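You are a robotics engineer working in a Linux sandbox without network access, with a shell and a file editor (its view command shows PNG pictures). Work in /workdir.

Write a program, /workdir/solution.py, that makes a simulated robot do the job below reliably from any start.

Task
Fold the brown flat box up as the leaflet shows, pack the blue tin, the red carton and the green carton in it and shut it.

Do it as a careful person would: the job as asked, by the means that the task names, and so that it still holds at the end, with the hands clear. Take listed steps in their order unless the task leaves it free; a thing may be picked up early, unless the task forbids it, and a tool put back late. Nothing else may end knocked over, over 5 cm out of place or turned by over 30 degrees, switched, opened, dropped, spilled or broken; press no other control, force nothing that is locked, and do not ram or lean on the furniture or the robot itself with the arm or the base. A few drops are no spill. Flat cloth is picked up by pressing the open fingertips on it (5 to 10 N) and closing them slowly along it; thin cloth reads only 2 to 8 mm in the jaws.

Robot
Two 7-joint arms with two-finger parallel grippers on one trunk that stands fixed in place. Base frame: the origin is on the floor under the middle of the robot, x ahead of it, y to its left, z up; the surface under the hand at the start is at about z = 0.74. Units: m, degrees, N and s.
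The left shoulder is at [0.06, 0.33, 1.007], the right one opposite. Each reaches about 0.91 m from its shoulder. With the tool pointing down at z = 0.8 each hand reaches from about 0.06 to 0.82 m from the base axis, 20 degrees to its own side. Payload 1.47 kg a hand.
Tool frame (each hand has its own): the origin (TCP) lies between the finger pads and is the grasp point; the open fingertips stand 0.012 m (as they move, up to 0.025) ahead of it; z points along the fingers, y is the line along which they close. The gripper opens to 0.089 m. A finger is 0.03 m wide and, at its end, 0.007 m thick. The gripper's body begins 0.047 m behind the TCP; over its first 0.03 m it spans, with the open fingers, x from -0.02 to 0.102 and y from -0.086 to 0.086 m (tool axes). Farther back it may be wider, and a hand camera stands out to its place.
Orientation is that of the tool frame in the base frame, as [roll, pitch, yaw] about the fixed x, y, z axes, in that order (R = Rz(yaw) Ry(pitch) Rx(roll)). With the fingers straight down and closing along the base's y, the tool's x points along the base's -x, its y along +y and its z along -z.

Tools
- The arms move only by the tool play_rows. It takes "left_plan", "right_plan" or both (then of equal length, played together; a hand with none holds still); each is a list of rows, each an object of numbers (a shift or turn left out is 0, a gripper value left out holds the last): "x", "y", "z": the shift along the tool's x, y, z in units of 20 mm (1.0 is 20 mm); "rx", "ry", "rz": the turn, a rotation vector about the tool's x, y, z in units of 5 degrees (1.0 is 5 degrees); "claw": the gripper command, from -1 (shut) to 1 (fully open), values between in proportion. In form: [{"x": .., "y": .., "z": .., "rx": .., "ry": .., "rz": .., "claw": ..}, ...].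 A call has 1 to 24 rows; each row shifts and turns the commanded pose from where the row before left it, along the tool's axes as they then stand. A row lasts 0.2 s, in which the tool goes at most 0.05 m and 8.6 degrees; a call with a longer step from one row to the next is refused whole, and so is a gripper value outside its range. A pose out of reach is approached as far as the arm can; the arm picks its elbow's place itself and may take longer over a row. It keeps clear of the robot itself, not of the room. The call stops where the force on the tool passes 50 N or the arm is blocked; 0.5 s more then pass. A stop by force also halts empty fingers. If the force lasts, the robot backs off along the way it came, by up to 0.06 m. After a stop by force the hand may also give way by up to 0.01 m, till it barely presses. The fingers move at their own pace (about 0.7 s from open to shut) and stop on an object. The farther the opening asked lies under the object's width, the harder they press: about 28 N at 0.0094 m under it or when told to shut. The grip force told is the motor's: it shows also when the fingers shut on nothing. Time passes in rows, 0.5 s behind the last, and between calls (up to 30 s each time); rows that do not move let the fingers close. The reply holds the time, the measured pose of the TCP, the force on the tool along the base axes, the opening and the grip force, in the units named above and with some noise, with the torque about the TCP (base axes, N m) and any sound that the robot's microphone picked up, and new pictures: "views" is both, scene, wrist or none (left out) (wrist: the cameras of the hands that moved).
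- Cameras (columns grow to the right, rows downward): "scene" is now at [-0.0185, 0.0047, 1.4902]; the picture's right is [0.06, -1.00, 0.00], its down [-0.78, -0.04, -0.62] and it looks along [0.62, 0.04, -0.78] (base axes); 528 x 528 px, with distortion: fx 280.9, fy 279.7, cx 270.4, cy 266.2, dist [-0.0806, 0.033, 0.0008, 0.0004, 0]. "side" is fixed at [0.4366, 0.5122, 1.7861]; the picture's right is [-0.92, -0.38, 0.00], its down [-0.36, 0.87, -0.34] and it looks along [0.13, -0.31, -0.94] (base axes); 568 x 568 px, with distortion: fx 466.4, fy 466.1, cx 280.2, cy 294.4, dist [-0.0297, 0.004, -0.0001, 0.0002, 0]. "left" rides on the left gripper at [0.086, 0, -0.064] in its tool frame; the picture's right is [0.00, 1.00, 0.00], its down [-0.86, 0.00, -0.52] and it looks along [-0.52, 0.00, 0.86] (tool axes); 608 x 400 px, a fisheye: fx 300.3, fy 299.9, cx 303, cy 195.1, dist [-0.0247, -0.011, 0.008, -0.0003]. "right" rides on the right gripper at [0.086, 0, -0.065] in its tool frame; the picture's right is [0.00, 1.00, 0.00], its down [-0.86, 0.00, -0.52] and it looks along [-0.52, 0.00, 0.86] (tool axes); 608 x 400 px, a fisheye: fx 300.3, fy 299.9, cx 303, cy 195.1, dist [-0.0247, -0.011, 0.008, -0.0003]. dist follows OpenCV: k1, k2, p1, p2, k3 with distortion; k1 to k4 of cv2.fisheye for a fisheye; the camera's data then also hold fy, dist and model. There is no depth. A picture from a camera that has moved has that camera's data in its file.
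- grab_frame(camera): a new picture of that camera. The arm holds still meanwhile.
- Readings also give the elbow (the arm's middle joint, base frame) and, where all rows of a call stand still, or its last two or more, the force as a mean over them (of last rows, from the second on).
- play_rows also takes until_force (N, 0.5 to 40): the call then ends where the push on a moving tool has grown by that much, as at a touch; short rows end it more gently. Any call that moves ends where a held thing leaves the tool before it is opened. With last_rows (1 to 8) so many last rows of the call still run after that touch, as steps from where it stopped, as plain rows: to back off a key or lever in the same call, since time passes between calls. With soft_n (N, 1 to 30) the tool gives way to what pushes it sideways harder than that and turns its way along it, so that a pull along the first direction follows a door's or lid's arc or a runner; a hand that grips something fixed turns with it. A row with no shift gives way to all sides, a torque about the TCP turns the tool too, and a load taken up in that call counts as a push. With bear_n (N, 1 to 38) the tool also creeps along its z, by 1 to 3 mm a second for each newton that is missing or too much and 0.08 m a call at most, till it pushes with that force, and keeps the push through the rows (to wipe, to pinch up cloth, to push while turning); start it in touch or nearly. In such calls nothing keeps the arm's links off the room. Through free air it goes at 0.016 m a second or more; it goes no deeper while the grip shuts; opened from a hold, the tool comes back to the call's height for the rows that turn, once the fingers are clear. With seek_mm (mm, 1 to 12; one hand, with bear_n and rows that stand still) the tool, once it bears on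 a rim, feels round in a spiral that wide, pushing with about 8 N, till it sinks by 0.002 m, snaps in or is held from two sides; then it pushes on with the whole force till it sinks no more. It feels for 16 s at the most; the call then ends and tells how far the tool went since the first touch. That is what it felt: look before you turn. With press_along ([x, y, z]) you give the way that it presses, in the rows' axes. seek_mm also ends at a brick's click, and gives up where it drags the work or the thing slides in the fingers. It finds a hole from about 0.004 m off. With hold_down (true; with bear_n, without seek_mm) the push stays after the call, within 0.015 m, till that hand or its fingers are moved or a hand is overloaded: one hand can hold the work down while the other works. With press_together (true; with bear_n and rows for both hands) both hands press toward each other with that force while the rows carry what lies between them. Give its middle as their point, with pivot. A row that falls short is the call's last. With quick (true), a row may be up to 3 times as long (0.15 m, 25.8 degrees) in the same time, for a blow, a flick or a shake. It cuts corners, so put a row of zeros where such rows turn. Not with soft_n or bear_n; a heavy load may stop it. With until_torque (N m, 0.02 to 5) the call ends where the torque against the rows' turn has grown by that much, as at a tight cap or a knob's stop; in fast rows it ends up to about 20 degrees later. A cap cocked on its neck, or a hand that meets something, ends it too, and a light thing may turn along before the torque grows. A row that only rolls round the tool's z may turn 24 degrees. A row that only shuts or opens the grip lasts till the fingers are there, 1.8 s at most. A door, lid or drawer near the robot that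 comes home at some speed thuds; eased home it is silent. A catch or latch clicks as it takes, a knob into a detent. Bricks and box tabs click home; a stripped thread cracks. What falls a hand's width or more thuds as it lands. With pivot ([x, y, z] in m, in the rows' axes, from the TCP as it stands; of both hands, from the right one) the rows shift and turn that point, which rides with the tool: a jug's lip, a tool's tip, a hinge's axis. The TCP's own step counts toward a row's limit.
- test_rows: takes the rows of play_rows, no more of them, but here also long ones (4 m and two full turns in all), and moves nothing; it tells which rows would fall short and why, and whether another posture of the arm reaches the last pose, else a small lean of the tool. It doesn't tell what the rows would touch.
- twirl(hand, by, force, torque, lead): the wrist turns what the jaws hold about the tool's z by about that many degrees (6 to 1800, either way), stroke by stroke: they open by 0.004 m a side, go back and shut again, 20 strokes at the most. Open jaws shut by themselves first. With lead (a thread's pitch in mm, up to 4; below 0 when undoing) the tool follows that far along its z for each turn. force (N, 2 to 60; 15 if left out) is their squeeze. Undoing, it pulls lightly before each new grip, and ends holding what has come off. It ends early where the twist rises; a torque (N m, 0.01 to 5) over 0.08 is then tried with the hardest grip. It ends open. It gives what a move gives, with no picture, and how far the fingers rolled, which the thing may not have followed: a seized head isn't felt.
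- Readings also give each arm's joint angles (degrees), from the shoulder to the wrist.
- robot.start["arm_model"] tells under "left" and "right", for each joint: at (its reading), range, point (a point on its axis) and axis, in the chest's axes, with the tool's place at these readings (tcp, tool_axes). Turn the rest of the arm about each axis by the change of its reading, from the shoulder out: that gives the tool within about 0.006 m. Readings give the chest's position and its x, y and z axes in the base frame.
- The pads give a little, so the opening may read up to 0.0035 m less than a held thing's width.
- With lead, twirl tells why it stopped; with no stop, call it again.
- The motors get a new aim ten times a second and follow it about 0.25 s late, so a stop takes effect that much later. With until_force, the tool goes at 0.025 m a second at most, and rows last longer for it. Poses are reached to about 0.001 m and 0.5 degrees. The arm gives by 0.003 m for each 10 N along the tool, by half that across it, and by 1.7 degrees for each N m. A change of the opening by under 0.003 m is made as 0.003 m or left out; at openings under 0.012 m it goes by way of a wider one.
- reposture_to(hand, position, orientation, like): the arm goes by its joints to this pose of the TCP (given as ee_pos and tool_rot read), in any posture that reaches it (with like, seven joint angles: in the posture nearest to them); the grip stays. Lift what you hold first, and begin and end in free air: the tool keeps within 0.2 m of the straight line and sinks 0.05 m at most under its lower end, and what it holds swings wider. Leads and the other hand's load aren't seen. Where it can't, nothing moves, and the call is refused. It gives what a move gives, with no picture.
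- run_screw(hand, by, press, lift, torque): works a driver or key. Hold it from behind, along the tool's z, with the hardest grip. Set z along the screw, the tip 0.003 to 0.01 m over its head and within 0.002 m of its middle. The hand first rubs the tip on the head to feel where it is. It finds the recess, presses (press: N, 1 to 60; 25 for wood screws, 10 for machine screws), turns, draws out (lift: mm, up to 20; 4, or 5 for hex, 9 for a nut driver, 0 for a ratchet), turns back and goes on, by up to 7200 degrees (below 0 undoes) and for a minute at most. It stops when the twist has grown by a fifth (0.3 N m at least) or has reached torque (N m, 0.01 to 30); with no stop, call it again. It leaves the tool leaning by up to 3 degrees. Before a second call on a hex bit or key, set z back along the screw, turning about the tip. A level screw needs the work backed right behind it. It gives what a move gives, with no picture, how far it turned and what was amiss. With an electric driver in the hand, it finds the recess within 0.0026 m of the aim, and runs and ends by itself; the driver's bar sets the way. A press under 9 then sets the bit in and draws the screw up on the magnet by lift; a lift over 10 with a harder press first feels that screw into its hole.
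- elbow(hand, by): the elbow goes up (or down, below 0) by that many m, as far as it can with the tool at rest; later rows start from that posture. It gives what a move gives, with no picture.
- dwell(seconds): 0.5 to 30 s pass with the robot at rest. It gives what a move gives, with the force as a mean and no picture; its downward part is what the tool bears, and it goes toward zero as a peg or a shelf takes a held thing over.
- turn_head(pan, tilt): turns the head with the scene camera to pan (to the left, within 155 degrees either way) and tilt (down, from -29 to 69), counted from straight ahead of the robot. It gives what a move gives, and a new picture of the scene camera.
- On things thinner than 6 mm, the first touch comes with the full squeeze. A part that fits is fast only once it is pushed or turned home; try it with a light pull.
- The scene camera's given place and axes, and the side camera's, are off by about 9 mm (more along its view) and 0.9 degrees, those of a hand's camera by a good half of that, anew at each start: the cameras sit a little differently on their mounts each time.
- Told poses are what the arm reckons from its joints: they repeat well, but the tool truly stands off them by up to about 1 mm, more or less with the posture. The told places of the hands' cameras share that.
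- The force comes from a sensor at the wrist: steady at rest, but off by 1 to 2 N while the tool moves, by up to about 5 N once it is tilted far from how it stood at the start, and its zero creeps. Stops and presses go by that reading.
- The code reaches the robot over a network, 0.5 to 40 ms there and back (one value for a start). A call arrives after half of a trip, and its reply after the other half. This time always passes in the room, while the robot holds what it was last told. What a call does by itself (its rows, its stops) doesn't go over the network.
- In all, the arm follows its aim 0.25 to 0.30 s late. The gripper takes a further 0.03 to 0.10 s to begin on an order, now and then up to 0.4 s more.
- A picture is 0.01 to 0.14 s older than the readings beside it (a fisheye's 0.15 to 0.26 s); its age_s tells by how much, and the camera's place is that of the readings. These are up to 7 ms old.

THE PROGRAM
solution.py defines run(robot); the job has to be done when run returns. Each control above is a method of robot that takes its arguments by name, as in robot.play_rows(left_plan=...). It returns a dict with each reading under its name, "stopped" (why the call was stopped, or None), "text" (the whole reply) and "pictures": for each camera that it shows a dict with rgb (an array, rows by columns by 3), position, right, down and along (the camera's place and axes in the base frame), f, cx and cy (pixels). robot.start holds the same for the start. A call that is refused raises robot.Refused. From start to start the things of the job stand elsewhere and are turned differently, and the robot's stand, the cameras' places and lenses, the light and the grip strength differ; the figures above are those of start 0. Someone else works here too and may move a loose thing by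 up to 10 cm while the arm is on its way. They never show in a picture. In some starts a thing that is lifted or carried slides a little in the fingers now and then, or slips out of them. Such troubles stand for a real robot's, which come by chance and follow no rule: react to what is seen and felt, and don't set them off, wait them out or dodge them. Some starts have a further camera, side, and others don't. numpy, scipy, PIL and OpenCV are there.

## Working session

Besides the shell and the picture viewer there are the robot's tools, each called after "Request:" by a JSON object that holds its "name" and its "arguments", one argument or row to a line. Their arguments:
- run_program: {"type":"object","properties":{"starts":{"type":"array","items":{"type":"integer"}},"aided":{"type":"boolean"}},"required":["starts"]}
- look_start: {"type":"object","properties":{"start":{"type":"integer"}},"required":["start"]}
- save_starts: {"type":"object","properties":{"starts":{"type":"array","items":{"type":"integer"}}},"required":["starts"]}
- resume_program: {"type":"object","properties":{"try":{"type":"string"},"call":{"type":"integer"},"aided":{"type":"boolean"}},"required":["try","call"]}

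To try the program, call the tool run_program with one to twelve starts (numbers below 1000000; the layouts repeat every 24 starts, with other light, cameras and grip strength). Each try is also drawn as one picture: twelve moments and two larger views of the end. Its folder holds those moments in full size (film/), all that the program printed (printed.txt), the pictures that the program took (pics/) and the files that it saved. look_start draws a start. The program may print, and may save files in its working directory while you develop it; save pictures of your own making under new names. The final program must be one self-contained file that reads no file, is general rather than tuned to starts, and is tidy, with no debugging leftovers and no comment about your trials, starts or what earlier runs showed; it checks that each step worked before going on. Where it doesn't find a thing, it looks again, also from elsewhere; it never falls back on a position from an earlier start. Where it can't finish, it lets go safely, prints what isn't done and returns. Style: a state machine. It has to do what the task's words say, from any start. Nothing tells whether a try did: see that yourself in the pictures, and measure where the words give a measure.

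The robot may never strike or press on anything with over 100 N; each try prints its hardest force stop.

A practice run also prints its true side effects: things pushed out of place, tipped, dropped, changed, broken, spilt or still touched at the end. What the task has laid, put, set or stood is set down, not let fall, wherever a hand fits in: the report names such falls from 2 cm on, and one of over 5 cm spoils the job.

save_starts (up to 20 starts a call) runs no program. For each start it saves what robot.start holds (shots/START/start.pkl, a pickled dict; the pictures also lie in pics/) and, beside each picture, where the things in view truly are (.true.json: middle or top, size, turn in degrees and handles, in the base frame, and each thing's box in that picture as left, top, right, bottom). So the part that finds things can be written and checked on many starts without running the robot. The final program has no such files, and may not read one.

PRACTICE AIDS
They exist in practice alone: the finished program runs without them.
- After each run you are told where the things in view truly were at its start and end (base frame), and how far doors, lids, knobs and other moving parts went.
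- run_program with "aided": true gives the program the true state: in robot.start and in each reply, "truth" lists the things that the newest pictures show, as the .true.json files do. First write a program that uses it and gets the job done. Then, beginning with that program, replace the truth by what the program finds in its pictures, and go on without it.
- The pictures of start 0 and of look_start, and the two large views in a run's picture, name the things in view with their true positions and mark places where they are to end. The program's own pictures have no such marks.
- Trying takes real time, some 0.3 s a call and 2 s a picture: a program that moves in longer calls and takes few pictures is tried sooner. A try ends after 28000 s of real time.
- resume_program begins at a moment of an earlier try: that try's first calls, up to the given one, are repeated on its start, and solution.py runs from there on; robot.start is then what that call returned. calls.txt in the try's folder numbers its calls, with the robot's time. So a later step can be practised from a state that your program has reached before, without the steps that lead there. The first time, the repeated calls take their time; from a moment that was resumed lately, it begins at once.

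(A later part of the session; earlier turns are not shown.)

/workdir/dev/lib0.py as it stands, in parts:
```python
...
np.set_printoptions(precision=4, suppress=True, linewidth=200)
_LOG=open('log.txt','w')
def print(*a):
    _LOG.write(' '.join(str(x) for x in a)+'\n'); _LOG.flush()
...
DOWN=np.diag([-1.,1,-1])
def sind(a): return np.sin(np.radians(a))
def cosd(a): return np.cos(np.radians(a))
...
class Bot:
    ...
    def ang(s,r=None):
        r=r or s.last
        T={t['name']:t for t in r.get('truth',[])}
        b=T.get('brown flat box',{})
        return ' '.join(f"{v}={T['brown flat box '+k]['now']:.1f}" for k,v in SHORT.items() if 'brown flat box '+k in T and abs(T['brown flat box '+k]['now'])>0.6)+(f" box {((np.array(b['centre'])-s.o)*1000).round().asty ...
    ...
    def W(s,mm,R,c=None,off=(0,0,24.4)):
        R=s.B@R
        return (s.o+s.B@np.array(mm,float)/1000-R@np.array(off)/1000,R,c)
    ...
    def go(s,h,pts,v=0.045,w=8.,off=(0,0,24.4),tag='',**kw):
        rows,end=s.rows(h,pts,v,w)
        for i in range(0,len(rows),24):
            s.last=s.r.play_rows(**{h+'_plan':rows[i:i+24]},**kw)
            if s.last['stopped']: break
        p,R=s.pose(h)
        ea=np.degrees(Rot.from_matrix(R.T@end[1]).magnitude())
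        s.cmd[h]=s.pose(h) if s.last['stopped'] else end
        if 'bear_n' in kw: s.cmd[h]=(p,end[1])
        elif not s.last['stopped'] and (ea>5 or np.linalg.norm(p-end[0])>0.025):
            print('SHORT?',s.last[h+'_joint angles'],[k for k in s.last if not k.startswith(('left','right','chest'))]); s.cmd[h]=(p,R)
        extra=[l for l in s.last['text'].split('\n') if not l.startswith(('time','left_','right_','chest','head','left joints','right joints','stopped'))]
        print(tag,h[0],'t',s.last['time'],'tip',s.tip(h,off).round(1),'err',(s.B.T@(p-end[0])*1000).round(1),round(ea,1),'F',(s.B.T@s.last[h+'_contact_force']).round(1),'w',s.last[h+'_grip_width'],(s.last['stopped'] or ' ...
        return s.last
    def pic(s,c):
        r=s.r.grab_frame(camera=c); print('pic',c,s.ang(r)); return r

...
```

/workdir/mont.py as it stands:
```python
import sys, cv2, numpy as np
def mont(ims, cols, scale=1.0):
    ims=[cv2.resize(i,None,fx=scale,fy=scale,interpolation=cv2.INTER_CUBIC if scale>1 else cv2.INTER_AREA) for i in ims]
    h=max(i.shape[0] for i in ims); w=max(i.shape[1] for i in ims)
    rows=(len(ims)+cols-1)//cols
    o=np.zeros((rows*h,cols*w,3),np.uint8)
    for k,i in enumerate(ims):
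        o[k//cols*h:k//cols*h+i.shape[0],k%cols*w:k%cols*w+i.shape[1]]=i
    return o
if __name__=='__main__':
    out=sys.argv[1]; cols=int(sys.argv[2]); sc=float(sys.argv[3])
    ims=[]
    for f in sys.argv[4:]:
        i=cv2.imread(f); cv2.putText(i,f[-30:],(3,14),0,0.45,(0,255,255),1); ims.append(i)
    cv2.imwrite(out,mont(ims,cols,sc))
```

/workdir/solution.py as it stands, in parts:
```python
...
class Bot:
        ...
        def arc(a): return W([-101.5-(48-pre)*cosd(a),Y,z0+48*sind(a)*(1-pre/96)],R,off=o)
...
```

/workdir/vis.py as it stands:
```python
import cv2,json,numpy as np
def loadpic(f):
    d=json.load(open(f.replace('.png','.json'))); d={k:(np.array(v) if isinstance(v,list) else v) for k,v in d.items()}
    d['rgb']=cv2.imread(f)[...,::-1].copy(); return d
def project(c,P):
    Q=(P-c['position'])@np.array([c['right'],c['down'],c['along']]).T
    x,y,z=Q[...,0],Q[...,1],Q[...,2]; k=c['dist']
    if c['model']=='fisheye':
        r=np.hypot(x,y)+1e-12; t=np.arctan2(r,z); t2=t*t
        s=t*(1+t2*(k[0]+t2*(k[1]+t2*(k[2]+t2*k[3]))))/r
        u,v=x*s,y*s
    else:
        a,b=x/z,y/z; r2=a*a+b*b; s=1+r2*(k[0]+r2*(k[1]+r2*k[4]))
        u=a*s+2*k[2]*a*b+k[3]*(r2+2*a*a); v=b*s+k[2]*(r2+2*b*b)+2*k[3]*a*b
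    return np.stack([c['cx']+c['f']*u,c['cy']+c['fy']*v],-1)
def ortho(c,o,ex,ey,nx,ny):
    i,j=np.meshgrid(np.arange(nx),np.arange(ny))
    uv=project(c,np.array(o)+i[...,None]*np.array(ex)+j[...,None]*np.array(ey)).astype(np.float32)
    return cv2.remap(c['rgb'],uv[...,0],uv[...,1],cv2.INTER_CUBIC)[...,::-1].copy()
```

```bash
cd /workdir; ./L
```

```text
## /workdir/runs/009_start16
 r t 5.4 tip [  -3.4 -337.1  253.8] err [0.3 0.2 0.2] 0.2 F [0.1 0.2 0. ] w 0.0   |  box [0, 0, 1] 0.0 0
 l t 7.2 tip [-194.8   30.7   99.8] err [ 0.2  0.7 -0.2] 0.1 F [0.  0.  0.2] w 0.0   |  box [0, 0, 1] 0.0 0
 r t 10.1 tip [  0.7 -15.  151.2] err [0.7 0.  1.3] 0.1 F [ 0.2  0.  -0.2] w 0.0   |  box [0, 0, 1] 0.0 0
 r t 12.3 tip [  0.9 -15.5  11.8] err [ 1.  -0.5 -0.1] 0.1 F [ 0.2  0.1 -0.3] w 0.0   |  box [0, 0, 1] 0.0 0
 r t 13.6 tip [  1.1 -15.3   8.4] err [ 1.1 -0.3 13.5] 0.1 F [0.2 0.1 0.8] w 0.0 row 4 (right hand): changed by as much a  |  box [0, 0, 1] 0.0 0
 r t 14.8 tip [  1.7 -14.7   7.2] err [0.5 0.5 7.7] 0.3 F [-2.4 -4.7 11.8] w 0.0   |  box [0, 1, 1] 0.0 0
 r t 15.9 tip [  2.2 -14.1   6.7] err [ 2.   2.9 17.2] 1.3 F [-4.7 -7.2 24.1] w 0.0   |  box [1, 1, 1] 0.0 0
 r t 16.9 tip [  2.1 -14.2   6.4] err [ 3.8  5.9 20.2] 1.9 F [-1.4 -2.  24.5] w 0.0   |  box [1, 1, 1] 0.0 0
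 r t 17.6 tip [  2.1 -14.2   6.4] err [ 4.4  6.7 23.1] 2.1 F [-2.7 -2.6 28.8] w 0.0   |  box [1, 1, 1] 0.0 0
== narrow
 l t 19.4 tip [-153.1   20.3    1. ] err [-0.1  0.3  0.2] 0.0 F [ 0.  -0.1  0.3] w 0.0   |  box [0, 0, 1] 0.0 0
 l t 21.1 tip [-145.2   22.4    0.1] err [-9.1  2.3 -0.4] 1.3 F [-16.9   0.    7.3] w 0.0   |  box [4, 0, 1] -1.0 0
arc5 l t 22.1 tip [-144.5   22.5    0.9] err [-8.5  2.4 -3.1] 1.5 F [-13.4   0.   -0.3] w 0.0   | LS=1.0 box [4, 0, 1] -1.0 0
arc10 l t 23.0 tip [-144.2   22.6    4.5] err [-8.6  2.5 -3. ] 1.5 F [-13.    0.6  -0.1] w 0.0   | LS=5.3 box [5, 0, 1] -1.0 0
arc15 l t 24.0 tip [-143.6   22.5    6.8] err [-8.7  2.4 -4.2] 1.6 F [-13.7   0.3  -1.1] w 0.0   | LS=8.1 box [5, 0, 1] -1.0 0
arc20 l t 24.9 tip [-142.7   23.    10.3] err [-8.7  2.9 -4.1] 1.6 F [-13.7   0.7  -1.1] w 0.0   | LS=12.5 box [5, 0, 1] -1.0 0
arc25 l t 25.9 tip [-142.    23.2   13.3] err [-9.   2.9 -4.4] 1.7 F [-13.    2.8  -1.6] w 0.0   | LS=16.0 box [5, 0, 1] -1.0 0
arc30 l t 26.9 tip [-140.6   23.1   17.3] err [-9.1  2.8 -3.6] 1.6 F [-13.2   3.2  -0.4] w 0.0   | LS=20.8 box [5, 0, 1] -1.0 0
arc40 l t 27.8 tip [-137.2   23.1   24. ] err [-9.   2.8 -2.8] 1.7 F [-16.5   3.7   3.6] w 0.0   | LS=29.8 box [5, 0, 1] -1.0 0
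arc50 l t 28.8 tip [-132.5   22.8   31.5] err [-8.5  2.6 -0.4] 1.4 F [-17.3   2.5   8.3] w 0.0   | LS=40.2 box [5, 0, 1] -1.0 0
arc60 l t 29.7 tip [-125.2   22.7   38.2] err [-6.3  2.5  2.1] 1.0 F [-16.4   4.7  13.6] w 0.0   | LS=52.1 box [6, 0, 1] -1.0 0
rel l t 30.5 tip [-149.1   23.5   38.4] err [1.1 0.8 0.2] 0.1 F [-0.6  0.   0.1] w 0.0   | LS=21.5 box [6, 0, 1] -1.0 0
## /workdir/runs/009_start17
 r t 5.4 tip [   3.8 -372.   306.2] err [ 0.  -0.3  0. ] 0.3 F [-0.1  0.2  0.1] w 0.0   |  box [0, 0, 1] 0.0 0
 l t 7.4 tip [-195.    30.1   99.5] err [ 0.   0.1 -0.5] 0.1 F [0.  0.3 0.3] w 0.0   |  box [0, 0, 1] 0.0 0
 r t 9.7 tip [  1.6 -15.1 150.2] err [ 1.7 -0.1  0.3] 0.4 F [0.3 0.4 0.5] w 0.0   |  box [0, 0, 1] 0.0 0
 r t 11.1 tip [  1.6 -15.1  12.6] err [ 1.6 -0.2  0.6] 0.2 F [-0.3  0.2  0.7] w 0.0   |  box [0, 0, 1] 0.0 0
 r t 12.4 tip [  1.4 -14.1   7.8] err [ 1.4  0.8 12.8] 0.2 F [-0.3  0.3  1.7] w 0.0 row 4 (right hand): changed by as much a  |  box [0, 1, 1] 0.0 0
 r t 13.6 tip [  1.3 -14.2   6.5] err [-0.1 -0.2  7.7] 0.4 F [-3.1 -2.8 12.7] w 0.0   |  box [0, 1, 1] 0.0 0
 r t 14.7 tip [  1.8 -13.7   6.1] err [ 1.7  1.3 16.8] 1.0 F [-7.5 -8.1 27.2] w 0.0   |  box [1, 1, 1] 0.0 0
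 r t 15.7 tip [  1.8 -13.7   6.1] err [ 4.8  4.8 18.3] 1.8 F [-1.   0.  24.1] w 0.0   |  box [1, 1, 1] 0.0 0
 r t 16.5 tip [  2.  -13.6   5.7] err [ 5.4  4.8 21.2] 2.1 F [-1.8 -1.6 28.7] w 0.0   |  box [1, 1, 1] 0.0 0
== pad
 l t 21.2 tip [-152.7   20.     0.6] err [ 0.4 -0.2  0.4] 0.4 F [-0.9 -1.4  2.5] w 0.0888   |  box [0, 0, 1] 0.0 0
 l t 22.8 tip [-148.6   20.7    0.3] err [-7.8  0.4 -0.7] 1.3 F [-16.1  -1.7  10.9] w 0.0892   |  box [0, 0, 1] 0.0 0
arc5 l t 23.7 tip [-147.4   22.2    1. ] err [-6.8  2.  -3.6] 1.2 F [-10.3  -1.4  -0.2] w 0.0892   | LS=1.0 box [1, 1, 1] 0.0 0
arc10 l t 24.7 tip [-146.9   22.1    4.3] err [-6.7  1.9 -4.1] 1.2 F [-11.   -1.   -0.9] w 0.0892   | LS=4.7 box [2, 1, 1] 0.0 0
arc15 l t 25.6 tip [-146.2   22.6    7.7] err [-6.8  2.3 -4.4] 1.1 F [-10.5  -0.8  -1.3] w 0.0892   | LS=8.7 box [2, 1, 1] 0.0 0
arc20 l t 26.6 tip [-145.3   22.6   12. ] err [-7.   2.3 -3.7] 1.2 F [-10.1  -1.1  -1.9] w 0.0892   | LS=13.9 box [2, 1, 1] 0.0 0
arc25 l t 27.6 tip [-144.5   22.7   14.1] err [-7.5  2.3 -5.1] 1.2 F [-9.7  0.9 -2.1] w 0.0892   | LS=16.8 box [2, 1, 1] 0.0 0
arc30 l t 28.5 tip [-143.4   22.6   17.9] err [-7.8  2.2 -4.8] 1.4 F [-10.9   0.8  -1.2] w 0.0892   | LS=21.4 box [2, 1, 1] 0.0 0
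arc40 l t 29.5 tip [-139.4   22.8   25.1] err [-7.7  2.4 -3.9] 1.4 F [-11.5   1.1   1.5] w 0.0892   | LS=31.2 box [2, 1, 1] 0.0 0
rel l t 31.0 tip [-164.1   23.2   25.1] err [ 0.4  0.2 -0.1] 0.3 F [ 0.1 -0.1 -0.3] w 0.0888   | LS=9.4 box [2, 1, 1] 0.0 0
```

```bash
cd /workdir
cat > dev/p7.py <<'E'
def run(robot):
    b=Bot(robot); W=b.W
    Y=10; o=(-15,0,24.4); R=DOWN
    def pt(a):
        # finger's leading edge: vertical face on the wall's corner below 90, edge on the face above
        if a<=90: return [-101.5-48*cosd(a)-1.5*sind(a),Y,max(2,min(1.5+48*sind(a)-12,36))]
        return [-101.5-38*cosd(a)-1.5*sind(a),Y,1.5+38*sind(a)-1.5*cosd(a)]
    def fold(a0,a1,dwell=0):
        pts=[np.array(pt(a)) for a in np.arange(a0,a1+0.1,(a1-a0)/np.ceil((a1-a0)/10))]
        b.go('left',[W(p,R,off=o) for p in pts],off=o,tag=f'to{a1}')
        if dwell: b.last=robot.dwell(seconds=dwell); print('dwell',b.ang(),b.last['left_contact_force'])
        now=[t['now'] for t in b.last['truth'] if t['name'].endswith('left side')]
        back=[np.array(pt(a)) for a in np.linspace(a1,max(a1-75,20),6)[1:]]
        b.go('left',[W(p,R,off=o) for p in back]+[W(back[-1]+[-6,0,0],R,off=o)],off=o,tag='back')
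    b.go('left',[W([-155,Y,30],R,off=o),W([-152,Y,5],R,off=o)],off=o)
    fold(20,90)
    b.last=robot.dwell(seconds=5); print('dwell',b.ang())
    fold(30,90,6)
    fold(30,120)
    fold(50,145)
    fold(70,165)
    fold(80,180)
    b.last=robot.dwell(seconds=10); print('dwell',b.ang())
    b.pic('left');b.pic('side')
E
cat dev/lib0.py dev/p7.py > solution.py
```

```text
(no output)
```

Request:
{"name": "resume_program", "arguments": {
  "try": "009_start16",
  "call": 21,
  "aided": true
}}

```text
start 16: the program ran to its end; ended at 79 s after 18 calls; force stops 0; side effects: parcel is still touched; parcel left side is still touched; picture: runs/010_start16/film.png
truly, at the start (base frame, m): brown flat box middle [0.449, 0.211, 0.741], turned 0.0 degrees; blue tin middle [0.43, -0.228, 0.755], turned -11.0 degrees; brown flat box inside top [0.449, 0.213, 0.743], turned 0.0 degrees; red carton middle [0.449, -0.146, 0.756], turned -16.0 degrees; green carton middle [0.467, -0.07, 0.755], turned -16.0 degrees; goods board middle [0.448, -0.152, 0.743], turned -13.0 degrees; brown flat box left side middle [0.323, 0.211, 0.741], turned to 0.0 degrees (shut 90.0, open 0.0); brown flat box front wall middle [0.449, 0.105, 0.741], turned to -0.0 degrees (shut 90.0, open 0.0); brown flat box back wall middle [0.449, 0.317, 0.741], turned to -0.0 degrees (shut 90.0, open 0.0); brown flat box wall top middle [0.449, 0.078, 0.741], turned to -0.0 degrees (shut 90.0, open 0.0); brown flat box left front ear middle [0.323, 0.104, 0.741], turned to -0.0 degrees (shut 90.0, open 0.0); brown flat box left back ear middle [0.324, 0.316, 0.741], turned to 0.0 degrees (shut 90.0, open 0.0); brown flat box inner wall middle [0.449, 0.051, 0.741], turned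 to 0.0 degrees (shut 90.0, open 0.0); brown flat box right side middle [0.575, 0.211, 0.741], turned to 0.0 degrees (shut 90.0, open 0.0); brown flat box right front ear middle [0.574, 0.103, 0.741], turned to -0.0 degrees (shut 90.0, open 0.0); brown flat box right back ear middle [0.574, 0.316, 0.741], turned to 0.0 degrees (shut 90.0, open 0.0)
truly, at the end (base frame, m): brown flat box middle [0.455, 0.212, 0.741], turned -1.0 degrees; blue tin middle [0.43, -0.228, 0.755], turned -11.0 degrees; brown flat box inside top [0.455, 0.214, 0.743], turned -1.0 degrees; red carton middle [0.449, -0.146, 0.756], turned -16.0 degrees; green carton middle [0.467, -0.07, 0.755], turned -16.0 degrees; brown flat box left side middle [0.356, 0.214, 0.766], turned to 94.6 degrees (shut 90.0, open 0.0); brown flat box front wall middle [0.454, 0.106, 0.742], turned to 0.0 degrees (shut 90.0, open 0.0); brown flat box left back ear middle [0.341, 0.314, 0.767], turned to -37.8 degrees (shut 90.0, open 0.0); brown flat box wall top middle [0.453, 0.079, 0.742], turned to -0.0 degrees (shut 90.0, open 0.0); brown flat box left front ear middle [0.336, 0.113, 0.767], turned to -37.7 degrees (shut 90.0, open 0.0); brown flat box right side middle [0.581, 0.21, 0.742], turned to 0.1 degrees (shut 90.0, open 0.0); brown flat box back wall middle [0.457, 0.318, 0.742], turned to 0.2 degrees (shut 90.0, open 0.0); brown flat box inner wall middle [0.453, 0.052, 0.742], turned to -0.0 degrees (shut 90.0, open 0.0); brown flat box right front ear middle [0.579, 0.103, 0.742], turned to 0.0 degrees (shut 90.0, open 0.0); brown flat box right back ear middle [0.583, 0.315, 0.742], turned to 0.2 degrees (shut 90.0, open 0.0); brown flat box left lid wing middle [0.344, 0.424, 0.742], turned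 to -0.0 degrees (shut 90.0, open 0.0)
truly, parts that move: brown flat box left side turns from 90 (shut) to 0 (open) degrees: 0 at the start, 0 to 161.9 on the way, 94.6 at the end; brown flat box front wall turns from 90 (shut) to 0 (open) degrees: -0 at the start, -0 to -0 on the way, 0 at the end; brown flat box back wall turns from 90 (shut) to 0 (open) degrees: -0 at the start, -0 to 0.2 on the way, 0.2 at the end; brown flat box wall top turns from 90 (shut) to 0 (open) degrees: -0 at the start, -0 to -0 on the way, -0 at the end; brown flat box left front ear turns from 90 (shut) to 0 (open) degrees: -0 at the start, -78.9 to 0.1 on the way, -37.7 at the end; brown flat box left back ear turns from 90 (shut) to 0 (open) degrees: 0 at the start, -78.9 to 0.3 on the way, -37.8 at the end; brown flat box inner wall turns from 90 (shut) to 0 (open) degrees: 0 at the start, 0 to 0 on the way, -0 at the end; brown flat box right side turns from 90 (shut) to 0 (open) degrees: 0 at the start, 0 to 0.1 on the way, 0.1 at the end
```

```bash
cd /workdir; ./L
```

```text
## /workdir/runs/010_start16
 l t 31.4 tip [-152.9    9.7    5.4] err [-0.9 -0.3  0.4] 0.1 F [0.  0.  0.2] w 0.0   | LS=21.5 box [0, 0, 1] -1.0 0
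to90 l t 33.6 tip [-105.8    9.9   35.8] err [-2.8 -0.1 -0.2] 0.1 F [-3.5 -0.4  1.2] w 0.0   | LS=87.0 box [0, 0, 1] -1.0 0
back l t 35.3 tip [-154.5    9.2    6.1] err [-1.5 -0.8  0.2] 0.1 F [-0.   0.2  0.1] w 0.0   | LS=41.5 box [0, 0, 1] -1.0 0
dwell LS=41.5 box [-1, 0, 1] -1.0 0
to90 l t 42.8 tip [-105.3    9.6   36.1] err [-2.3 -0.4  0.1] 0.1 F [-3.4  0.6  1.7] w 0.0   | LS=87.8 box [-1, 0, 1] -1.0 0
dwell LS=88.0 box [-1, 0, 1] -1.0 0 [-3.0, 0.5, 1.2]
back l t 51.0 tip [-154.5    9.5    6.3] err [-1.5 -0.5  0.4] 0.1 F [0.  0.  0.2] w 0.0   | LS=50.0 box [-1, 0, 1] -1.0 0
to120 l t 53.6 tip [-87.3  10.7  34.4] err [-3.4  0.6 -0.7] 0.3 F [-4.2  0.8  0.6] w 0.0   | LS=116.3 box [-1, 0, 1] -1.0 0
back l t 55.4 tip [-143.9   10.3   23.2] err [-1.4  0.3 -0.2] 0.0 F [-0.   0.1  0.2] w 0.0   | LS=57.3 box [-1, 0, 1] -1.0 0
to145 l t 58.1 tip [-74.6  10.1  26.6] err [-3.3  0.1  2.2] 0.2 F [-7.7  1.1  8.7] w 0.0   | LS=139.3 LFE=-7.4 LBE=-7.4 box [-1, 0, 1] -1.0 0
back l t 59.9 tip [-126.6    9.8   34.6] err [-1.3 -0.2 -0. ] 0.1 F [0.1 0.  0. ] w 0.0   | LS=69.6 box [-1, 0, 1] -1.0 0
to165 l t 62.6 tip [-70.1   9.8  20.9] err [-4.9 -0.2  8.1] 0.1 F [-19.1   2.5  26.3] w 0.0   | LS=150.0 LFE=-34.8 LBE=-34.8 box [-1, 0, 1] -1.0 0
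back l t 64.4 tip [-110.5    9.3   35.8] err [-1.6 -0.7 -0.2] 0.1 F [-0.2 -0.1  0.2] w 0.0   | LS=81.5 LFE=-20.2 LBE=-20.2 box [-1, 0, 1] -1.0 0
to180 l t 67.1 tip [-66.9   9.8  13.8] err [-3.5 -0.2 10.7] 0.3 F [-20.4   4.   35.1] w 0.0   | LS=161.9 LFE=-78.9 LBE=-78.9 box [-1, 0, 1] -1.0 0
back l t 68.9 tip [-100.7    9.8   38.4] err [-1.6 -0.2 -0.2] 0.0 F [-0.3 -0.   0. ] w 0.0   | LS=94.3 LFE=-37.8 LBE=-37.8 box [0, 0, 1] -1.0 0
dwell LS=94.6 LFE=-37.7 LBE=-37.8 box [-1, 0, 1] -1.0 0
pic left LS=94.6 LFE=-37.7 LBE=-37.8 box [-1, 0, 1] -1.0 0
pic side LS=94.6 LFE=-37.7 LBE=-37.8 box [-1, 0, 1] -1.0 0
```

```bash
cd /workdir
sed -i "s/print(tag,h\[0\],'t',s.last\['time'\],/print(tag,h[0],'t',s.last['time'],'rt',round(time.time()-_T0),/; s/^_LOG=open/_T0=time.time()\n_LOG=open/" dev/lib0.py
python3 - <<'E'
s=open('/workdir/dev/p7.py').read()
i=s.index("    fold(20,90)")
s=s[:i]+'''    fold(20,135)
    fold(60,135,4)
    fold(60,135,8)
    fold(70,135,16)
    fold(70,135,30)
'''
s=s.replace("max(a1-75,20)","max(a1-80,20)").replace("print('dwell',b.ang()","print('dwell',round(time.time()-_T0),b.ang()")
open('/workdir/dev/p8.py','w').write(s)
E
cat dev/lib0.py dev/p8.py > solution.py
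```

```text
(no output)
```

Request:
{"name": "resume_program", "arguments": {
  "try": "009_start16",
  "call": 21,
  "aided": true
}}

```text
start 16: the program ran to its end; ended at 112 s after 15 calls; force stops 0; side effects: parcel is still touched; picture: runs/011_start16/film.png
truly, at the start (base frame, m): brown flat box middle [0.449, 0.211, 0.741], turned 0.0 degrees; blue tin middle [0.43, -0.228, 0.755], turned -11.0 degrees; brown flat box inside top [0.449, 0.213, 0.743], turned 0.0 degrees; red carton middle [0.449, -0.146, 0.756], turned -16.0 degrees; green carton middle [0.467, -0.07, 0.755], turned -16.0 degrees; goods board middle [0.448, -0.152, 0.743], turned -13.0 degrees; brown flat box left side middle [0.323, 0.211, 0.741], turned to 0.0 degrees (shut 90.0, open 0.0); brown flat box front wall middle [0.449, 0.105, 0.741], turned to -0.0 degrees (shut 90.0, open 0.0); brown flat box back wall middle [0.449, 0.317, 0.741], turned to -0.0 degrees (shut 90.0, open 0.0); brown flat box wall top middle [0.449, 0.078, 0.741], turned to -0.0 degrees (shut 90.0, open 0.0); brown flat box left front ear middle [0.323, 0.104, 0.741], turned to -0.0 degrees (shut 90.0, open 0.0); brown flat box left back ear middle [0.324, 0.316, 0.741], turned to 0.0 degrees (shut 90.0, open 0.0); brown flat box inner wall middle [0.449, 0.051, 0.741], turned to 0.0 degrees (shut 90.0, open 0.0); brown flat box right side middle [0.575, 0.211, 0.741], turned to 0.0 degrees (shut 90.0, open 0.0); brown flat box right front ear middle [0.574, 0.103, 0.741], turned to -0.0 degrees (shut 90.0, open 0.0); brown flat box right back ear middle [0.574, 0.316, 0.741], turned to 0.0 degrees (shut 90.0, open 0.0)
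truly, at the end (base frame, m): brown flat box middle [0.455, 0.212, 0.741], turned -1.0 degrees; blue tin middle [0.43, -0.228, 0.755], turned -11.0 degrees; brown flat box inside top [0.455, 0.214, 0.743], turned -1.0 degrees; red carton middle [0.449, -0.146, 0.756], turned -16.0 degrees; green carton middle [0.467, -0.07, 0.755], turned -16.0 degrees; brown flat box left side middle [0.35, 0.214, 0.765], turned to 79.9 degrees (shut 90.0, open 0.0); brown flat box front wall middle [0.453, 0.106, 0.742], turned to 0.0 degrees (shut 90.0, open 0.0); brown flat box left back ear middle [0.351, 0.319, 0.765], turned to -0.4 degrees (shut 90.0, open 0.0); brown flat box wall top middle [0.453, 0.079, 0.742], turned to -0.0 degrees (shut 90.0, open 0.0); brown flat box right side middle [0.581, 0.21, 0.742], turned to 0.1 degrees (shut 90.0, open 0.0); brown flat box left front ear middle [0.348, 0.107, 0.765], turned to -0.4 degrees (shut 90.0, open 0.0); brown flat box back wall middle [0.457, 0.318, 0.741], turned to 0.1 degrees (shut 90.0, open 0.0); brown flat box inner wall middle [0.453, 0.052, 0.742], turned to -0.0 degrees (shut 90.0, open 0.0); brown flat box right front ear middle [0.579, 0.103, 0.742], turned to 0.0 degrees (shut 90.0, open 0.0); brown flat box right back ear middle [0.583, 0.315, 0.742], turned to 0.2 degrees (shut 90.0, open 0.0); brown flat box left lid wing middle [0.344, 0.424, 0.742], turned to -0.0 degrees (shut 90.0, open 0.0)
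truly, parts that move: brown flat box left side turns from 90 (shut) to 0 (open) degrees: 0 at the start, 0 to 134.4 on the way, 79.9 at the end; brown flat box front wall turns from 90 (shut) to 0 (open) degrees: -0 at the start, -0 to -0 on the way, 0 at the end; brown flat box back wall turns from 90 (shut) to 0 (open) degrees: -0 at the start, -0 to 0.1 on the way, 0.1 at the end; brown flat box wall top turns from 90 (shut) to 0 (open) degrees: -0 at the start, -0 to -0 on the way, -0 at the end; brown flat box left front ear turns from 90 (shut) to 0 (open) degrees: -0 at the start, -0.4 to 0.1 on the way, -0.4 at the end; brown flat box left back ear turns from 90 (shut) to 0 (open) degrees: 0 at the start, -0.4 to 0.3 on the way, -0.4 at the end; brown flat box inner wall turns from 90 (shut) to 0 (open) degrees: 0 at the start, 0 to 0 on the way, -0 at the end; brown flat box right side turns from 90 (shut) to 0 (open) degrees: 0 at the start, 0 to 0.1 on the way, 0.1 at the end
```

```bash
cd /workdir; ./L
```

```text
## /workdir/runs/011_start16
 l t 31.4 rt 2 tip [-152.9    9.7    5.4] err [-0.9 -0.3  0.4] 0.1 F [0.  0.  0.2] w 0.0   | LS=21.5 box [0, 0, 1] -1.0 0
to135 l t 34.6 rt 8 tip [-78.5  10.   29.2] err [-2.7 -0.  -0.1] 0.3 F [-4.1  1.3  1.4] w 0.0   | LS=132.4 box [0, 0, 1] -1.0 0
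back l t 36.3 rt 12 tip [-137.8   10.    28.8] err [-1.5  0.  -0. ] 0.0 F [-0.2  0.1  0. ] w 0.0   | LS=65.7 box [0, 0, 1] -1.0 0
to135 l t 38.7 rt 17 tip [-77.1   9.7  29.6] err [-1.4 -0.3  0.2] 0.1 F [-3.9  1.   1.3] w 0.0   | LS=133.9 box [0, 0, 1] -1.0 0
dwell 25 LS=134.1 box [0, 0, 1] -1.0 0 [-3.8, 0.8, 1.4]
back l t 44.9 rt 29 tip [-136.8    9.9   28.7] err [-0.5 -0.1 -0.1] 0.1 F [0.1 0.  0.1] w 0.0   | LS=77.3 box [-1, 0, 1] -1.0 0
to135 l t 47.3 rt 34 tip [-76.9   9.7  29.7] err [-1.2 -0.3  0.3] 0.1 F [-3.2  0.9  1.8] w 0.0   | LS=134.1 box [-1, 0, 1] -1.0 0
dwell 51 LS=134.3 box [-1, 0, 1] -1.0 0 [-3.0, 0.8, 2.3]
back l t 57.5 rt 56 tip [-136.4    9.6   28.6] err [-0.2 -0.4 -0.2] 0.1 F [0.  0.  0.3] w 0.0   | LS=79.8 box [-1, 0, 1] -1.0 0
to135 l t 59.7 rt 62 tip [-77.  10.  29.] err [-1.2 -0.  -0.3] 0.2 F [-4.   0.4  1.5] w 0.0   | LS=134.4 box [-1, 0, 1] -1.0 0
dwell 98 LS=134.4 box [-1, 0, 1] -1.0 0 [-3.7, 0.4, 1.2]
back l t 78.0 rt 103 tip [-137.2    9.8   28.3] err [-0.9 -0.2 -0.5] 0.1 F [-0.1 -0.  -0.1] w 0.0   | LS=79.9 box [-1, 0, 1] -1.0 0
to135 l t 80.1 rt 109 tip [-77.    9.4  29.2] err [-1.3 -0.6 -0.2] 0.1 F [-2.8 -0.   1.1] w 0.0   | LS=134.3 box [-1, 0, 1] -1.0 0
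dwell 179 LS=134.2 box [-1, 0, 1] -1.0 0 [-3.2, 0.3, 1.4]
back l t 112.4 rt 185 tip [-137.2    9.4   28.1] err [-1.  -0.6 -0.7] 0.1 F [-0.1  0.1  0. ] w 0.0   | LS=79.9 box [-1, 0, 1] -1.0 0
```

```bash
cd /workdir
python3 - <<'E'
from vis import *
from mont import mont
ims=[]
for s in range(24):
    c=loadpic(f'shots/{s}/pics/000_scene.png')
    k=0.003
    o=ortho(c,[0.95,0.75,0.74],[0,-k,0],[-k,0,0],420,300)
    for y in (-0.4,-0.2,0,0.2,0.4,0.6):
        j=int((0.75-y)/k); cv2.line(o,(j,0),(j,300),(255,120,0) if y else (0,0,255),1)
    for x in (0.2,0.4,0.6,0.8):
        j=int((0.95-x)/k); cv2.line(o,(0,j),(420,j),(255,120,0),1)
    cv2.putText(o,str(s),(3,20),0,0.7,(0,255,255),2); ims.append(o)
cv2.imwrite('v/a.png',mont(ims,4))
E
```

```text
(no output)
```

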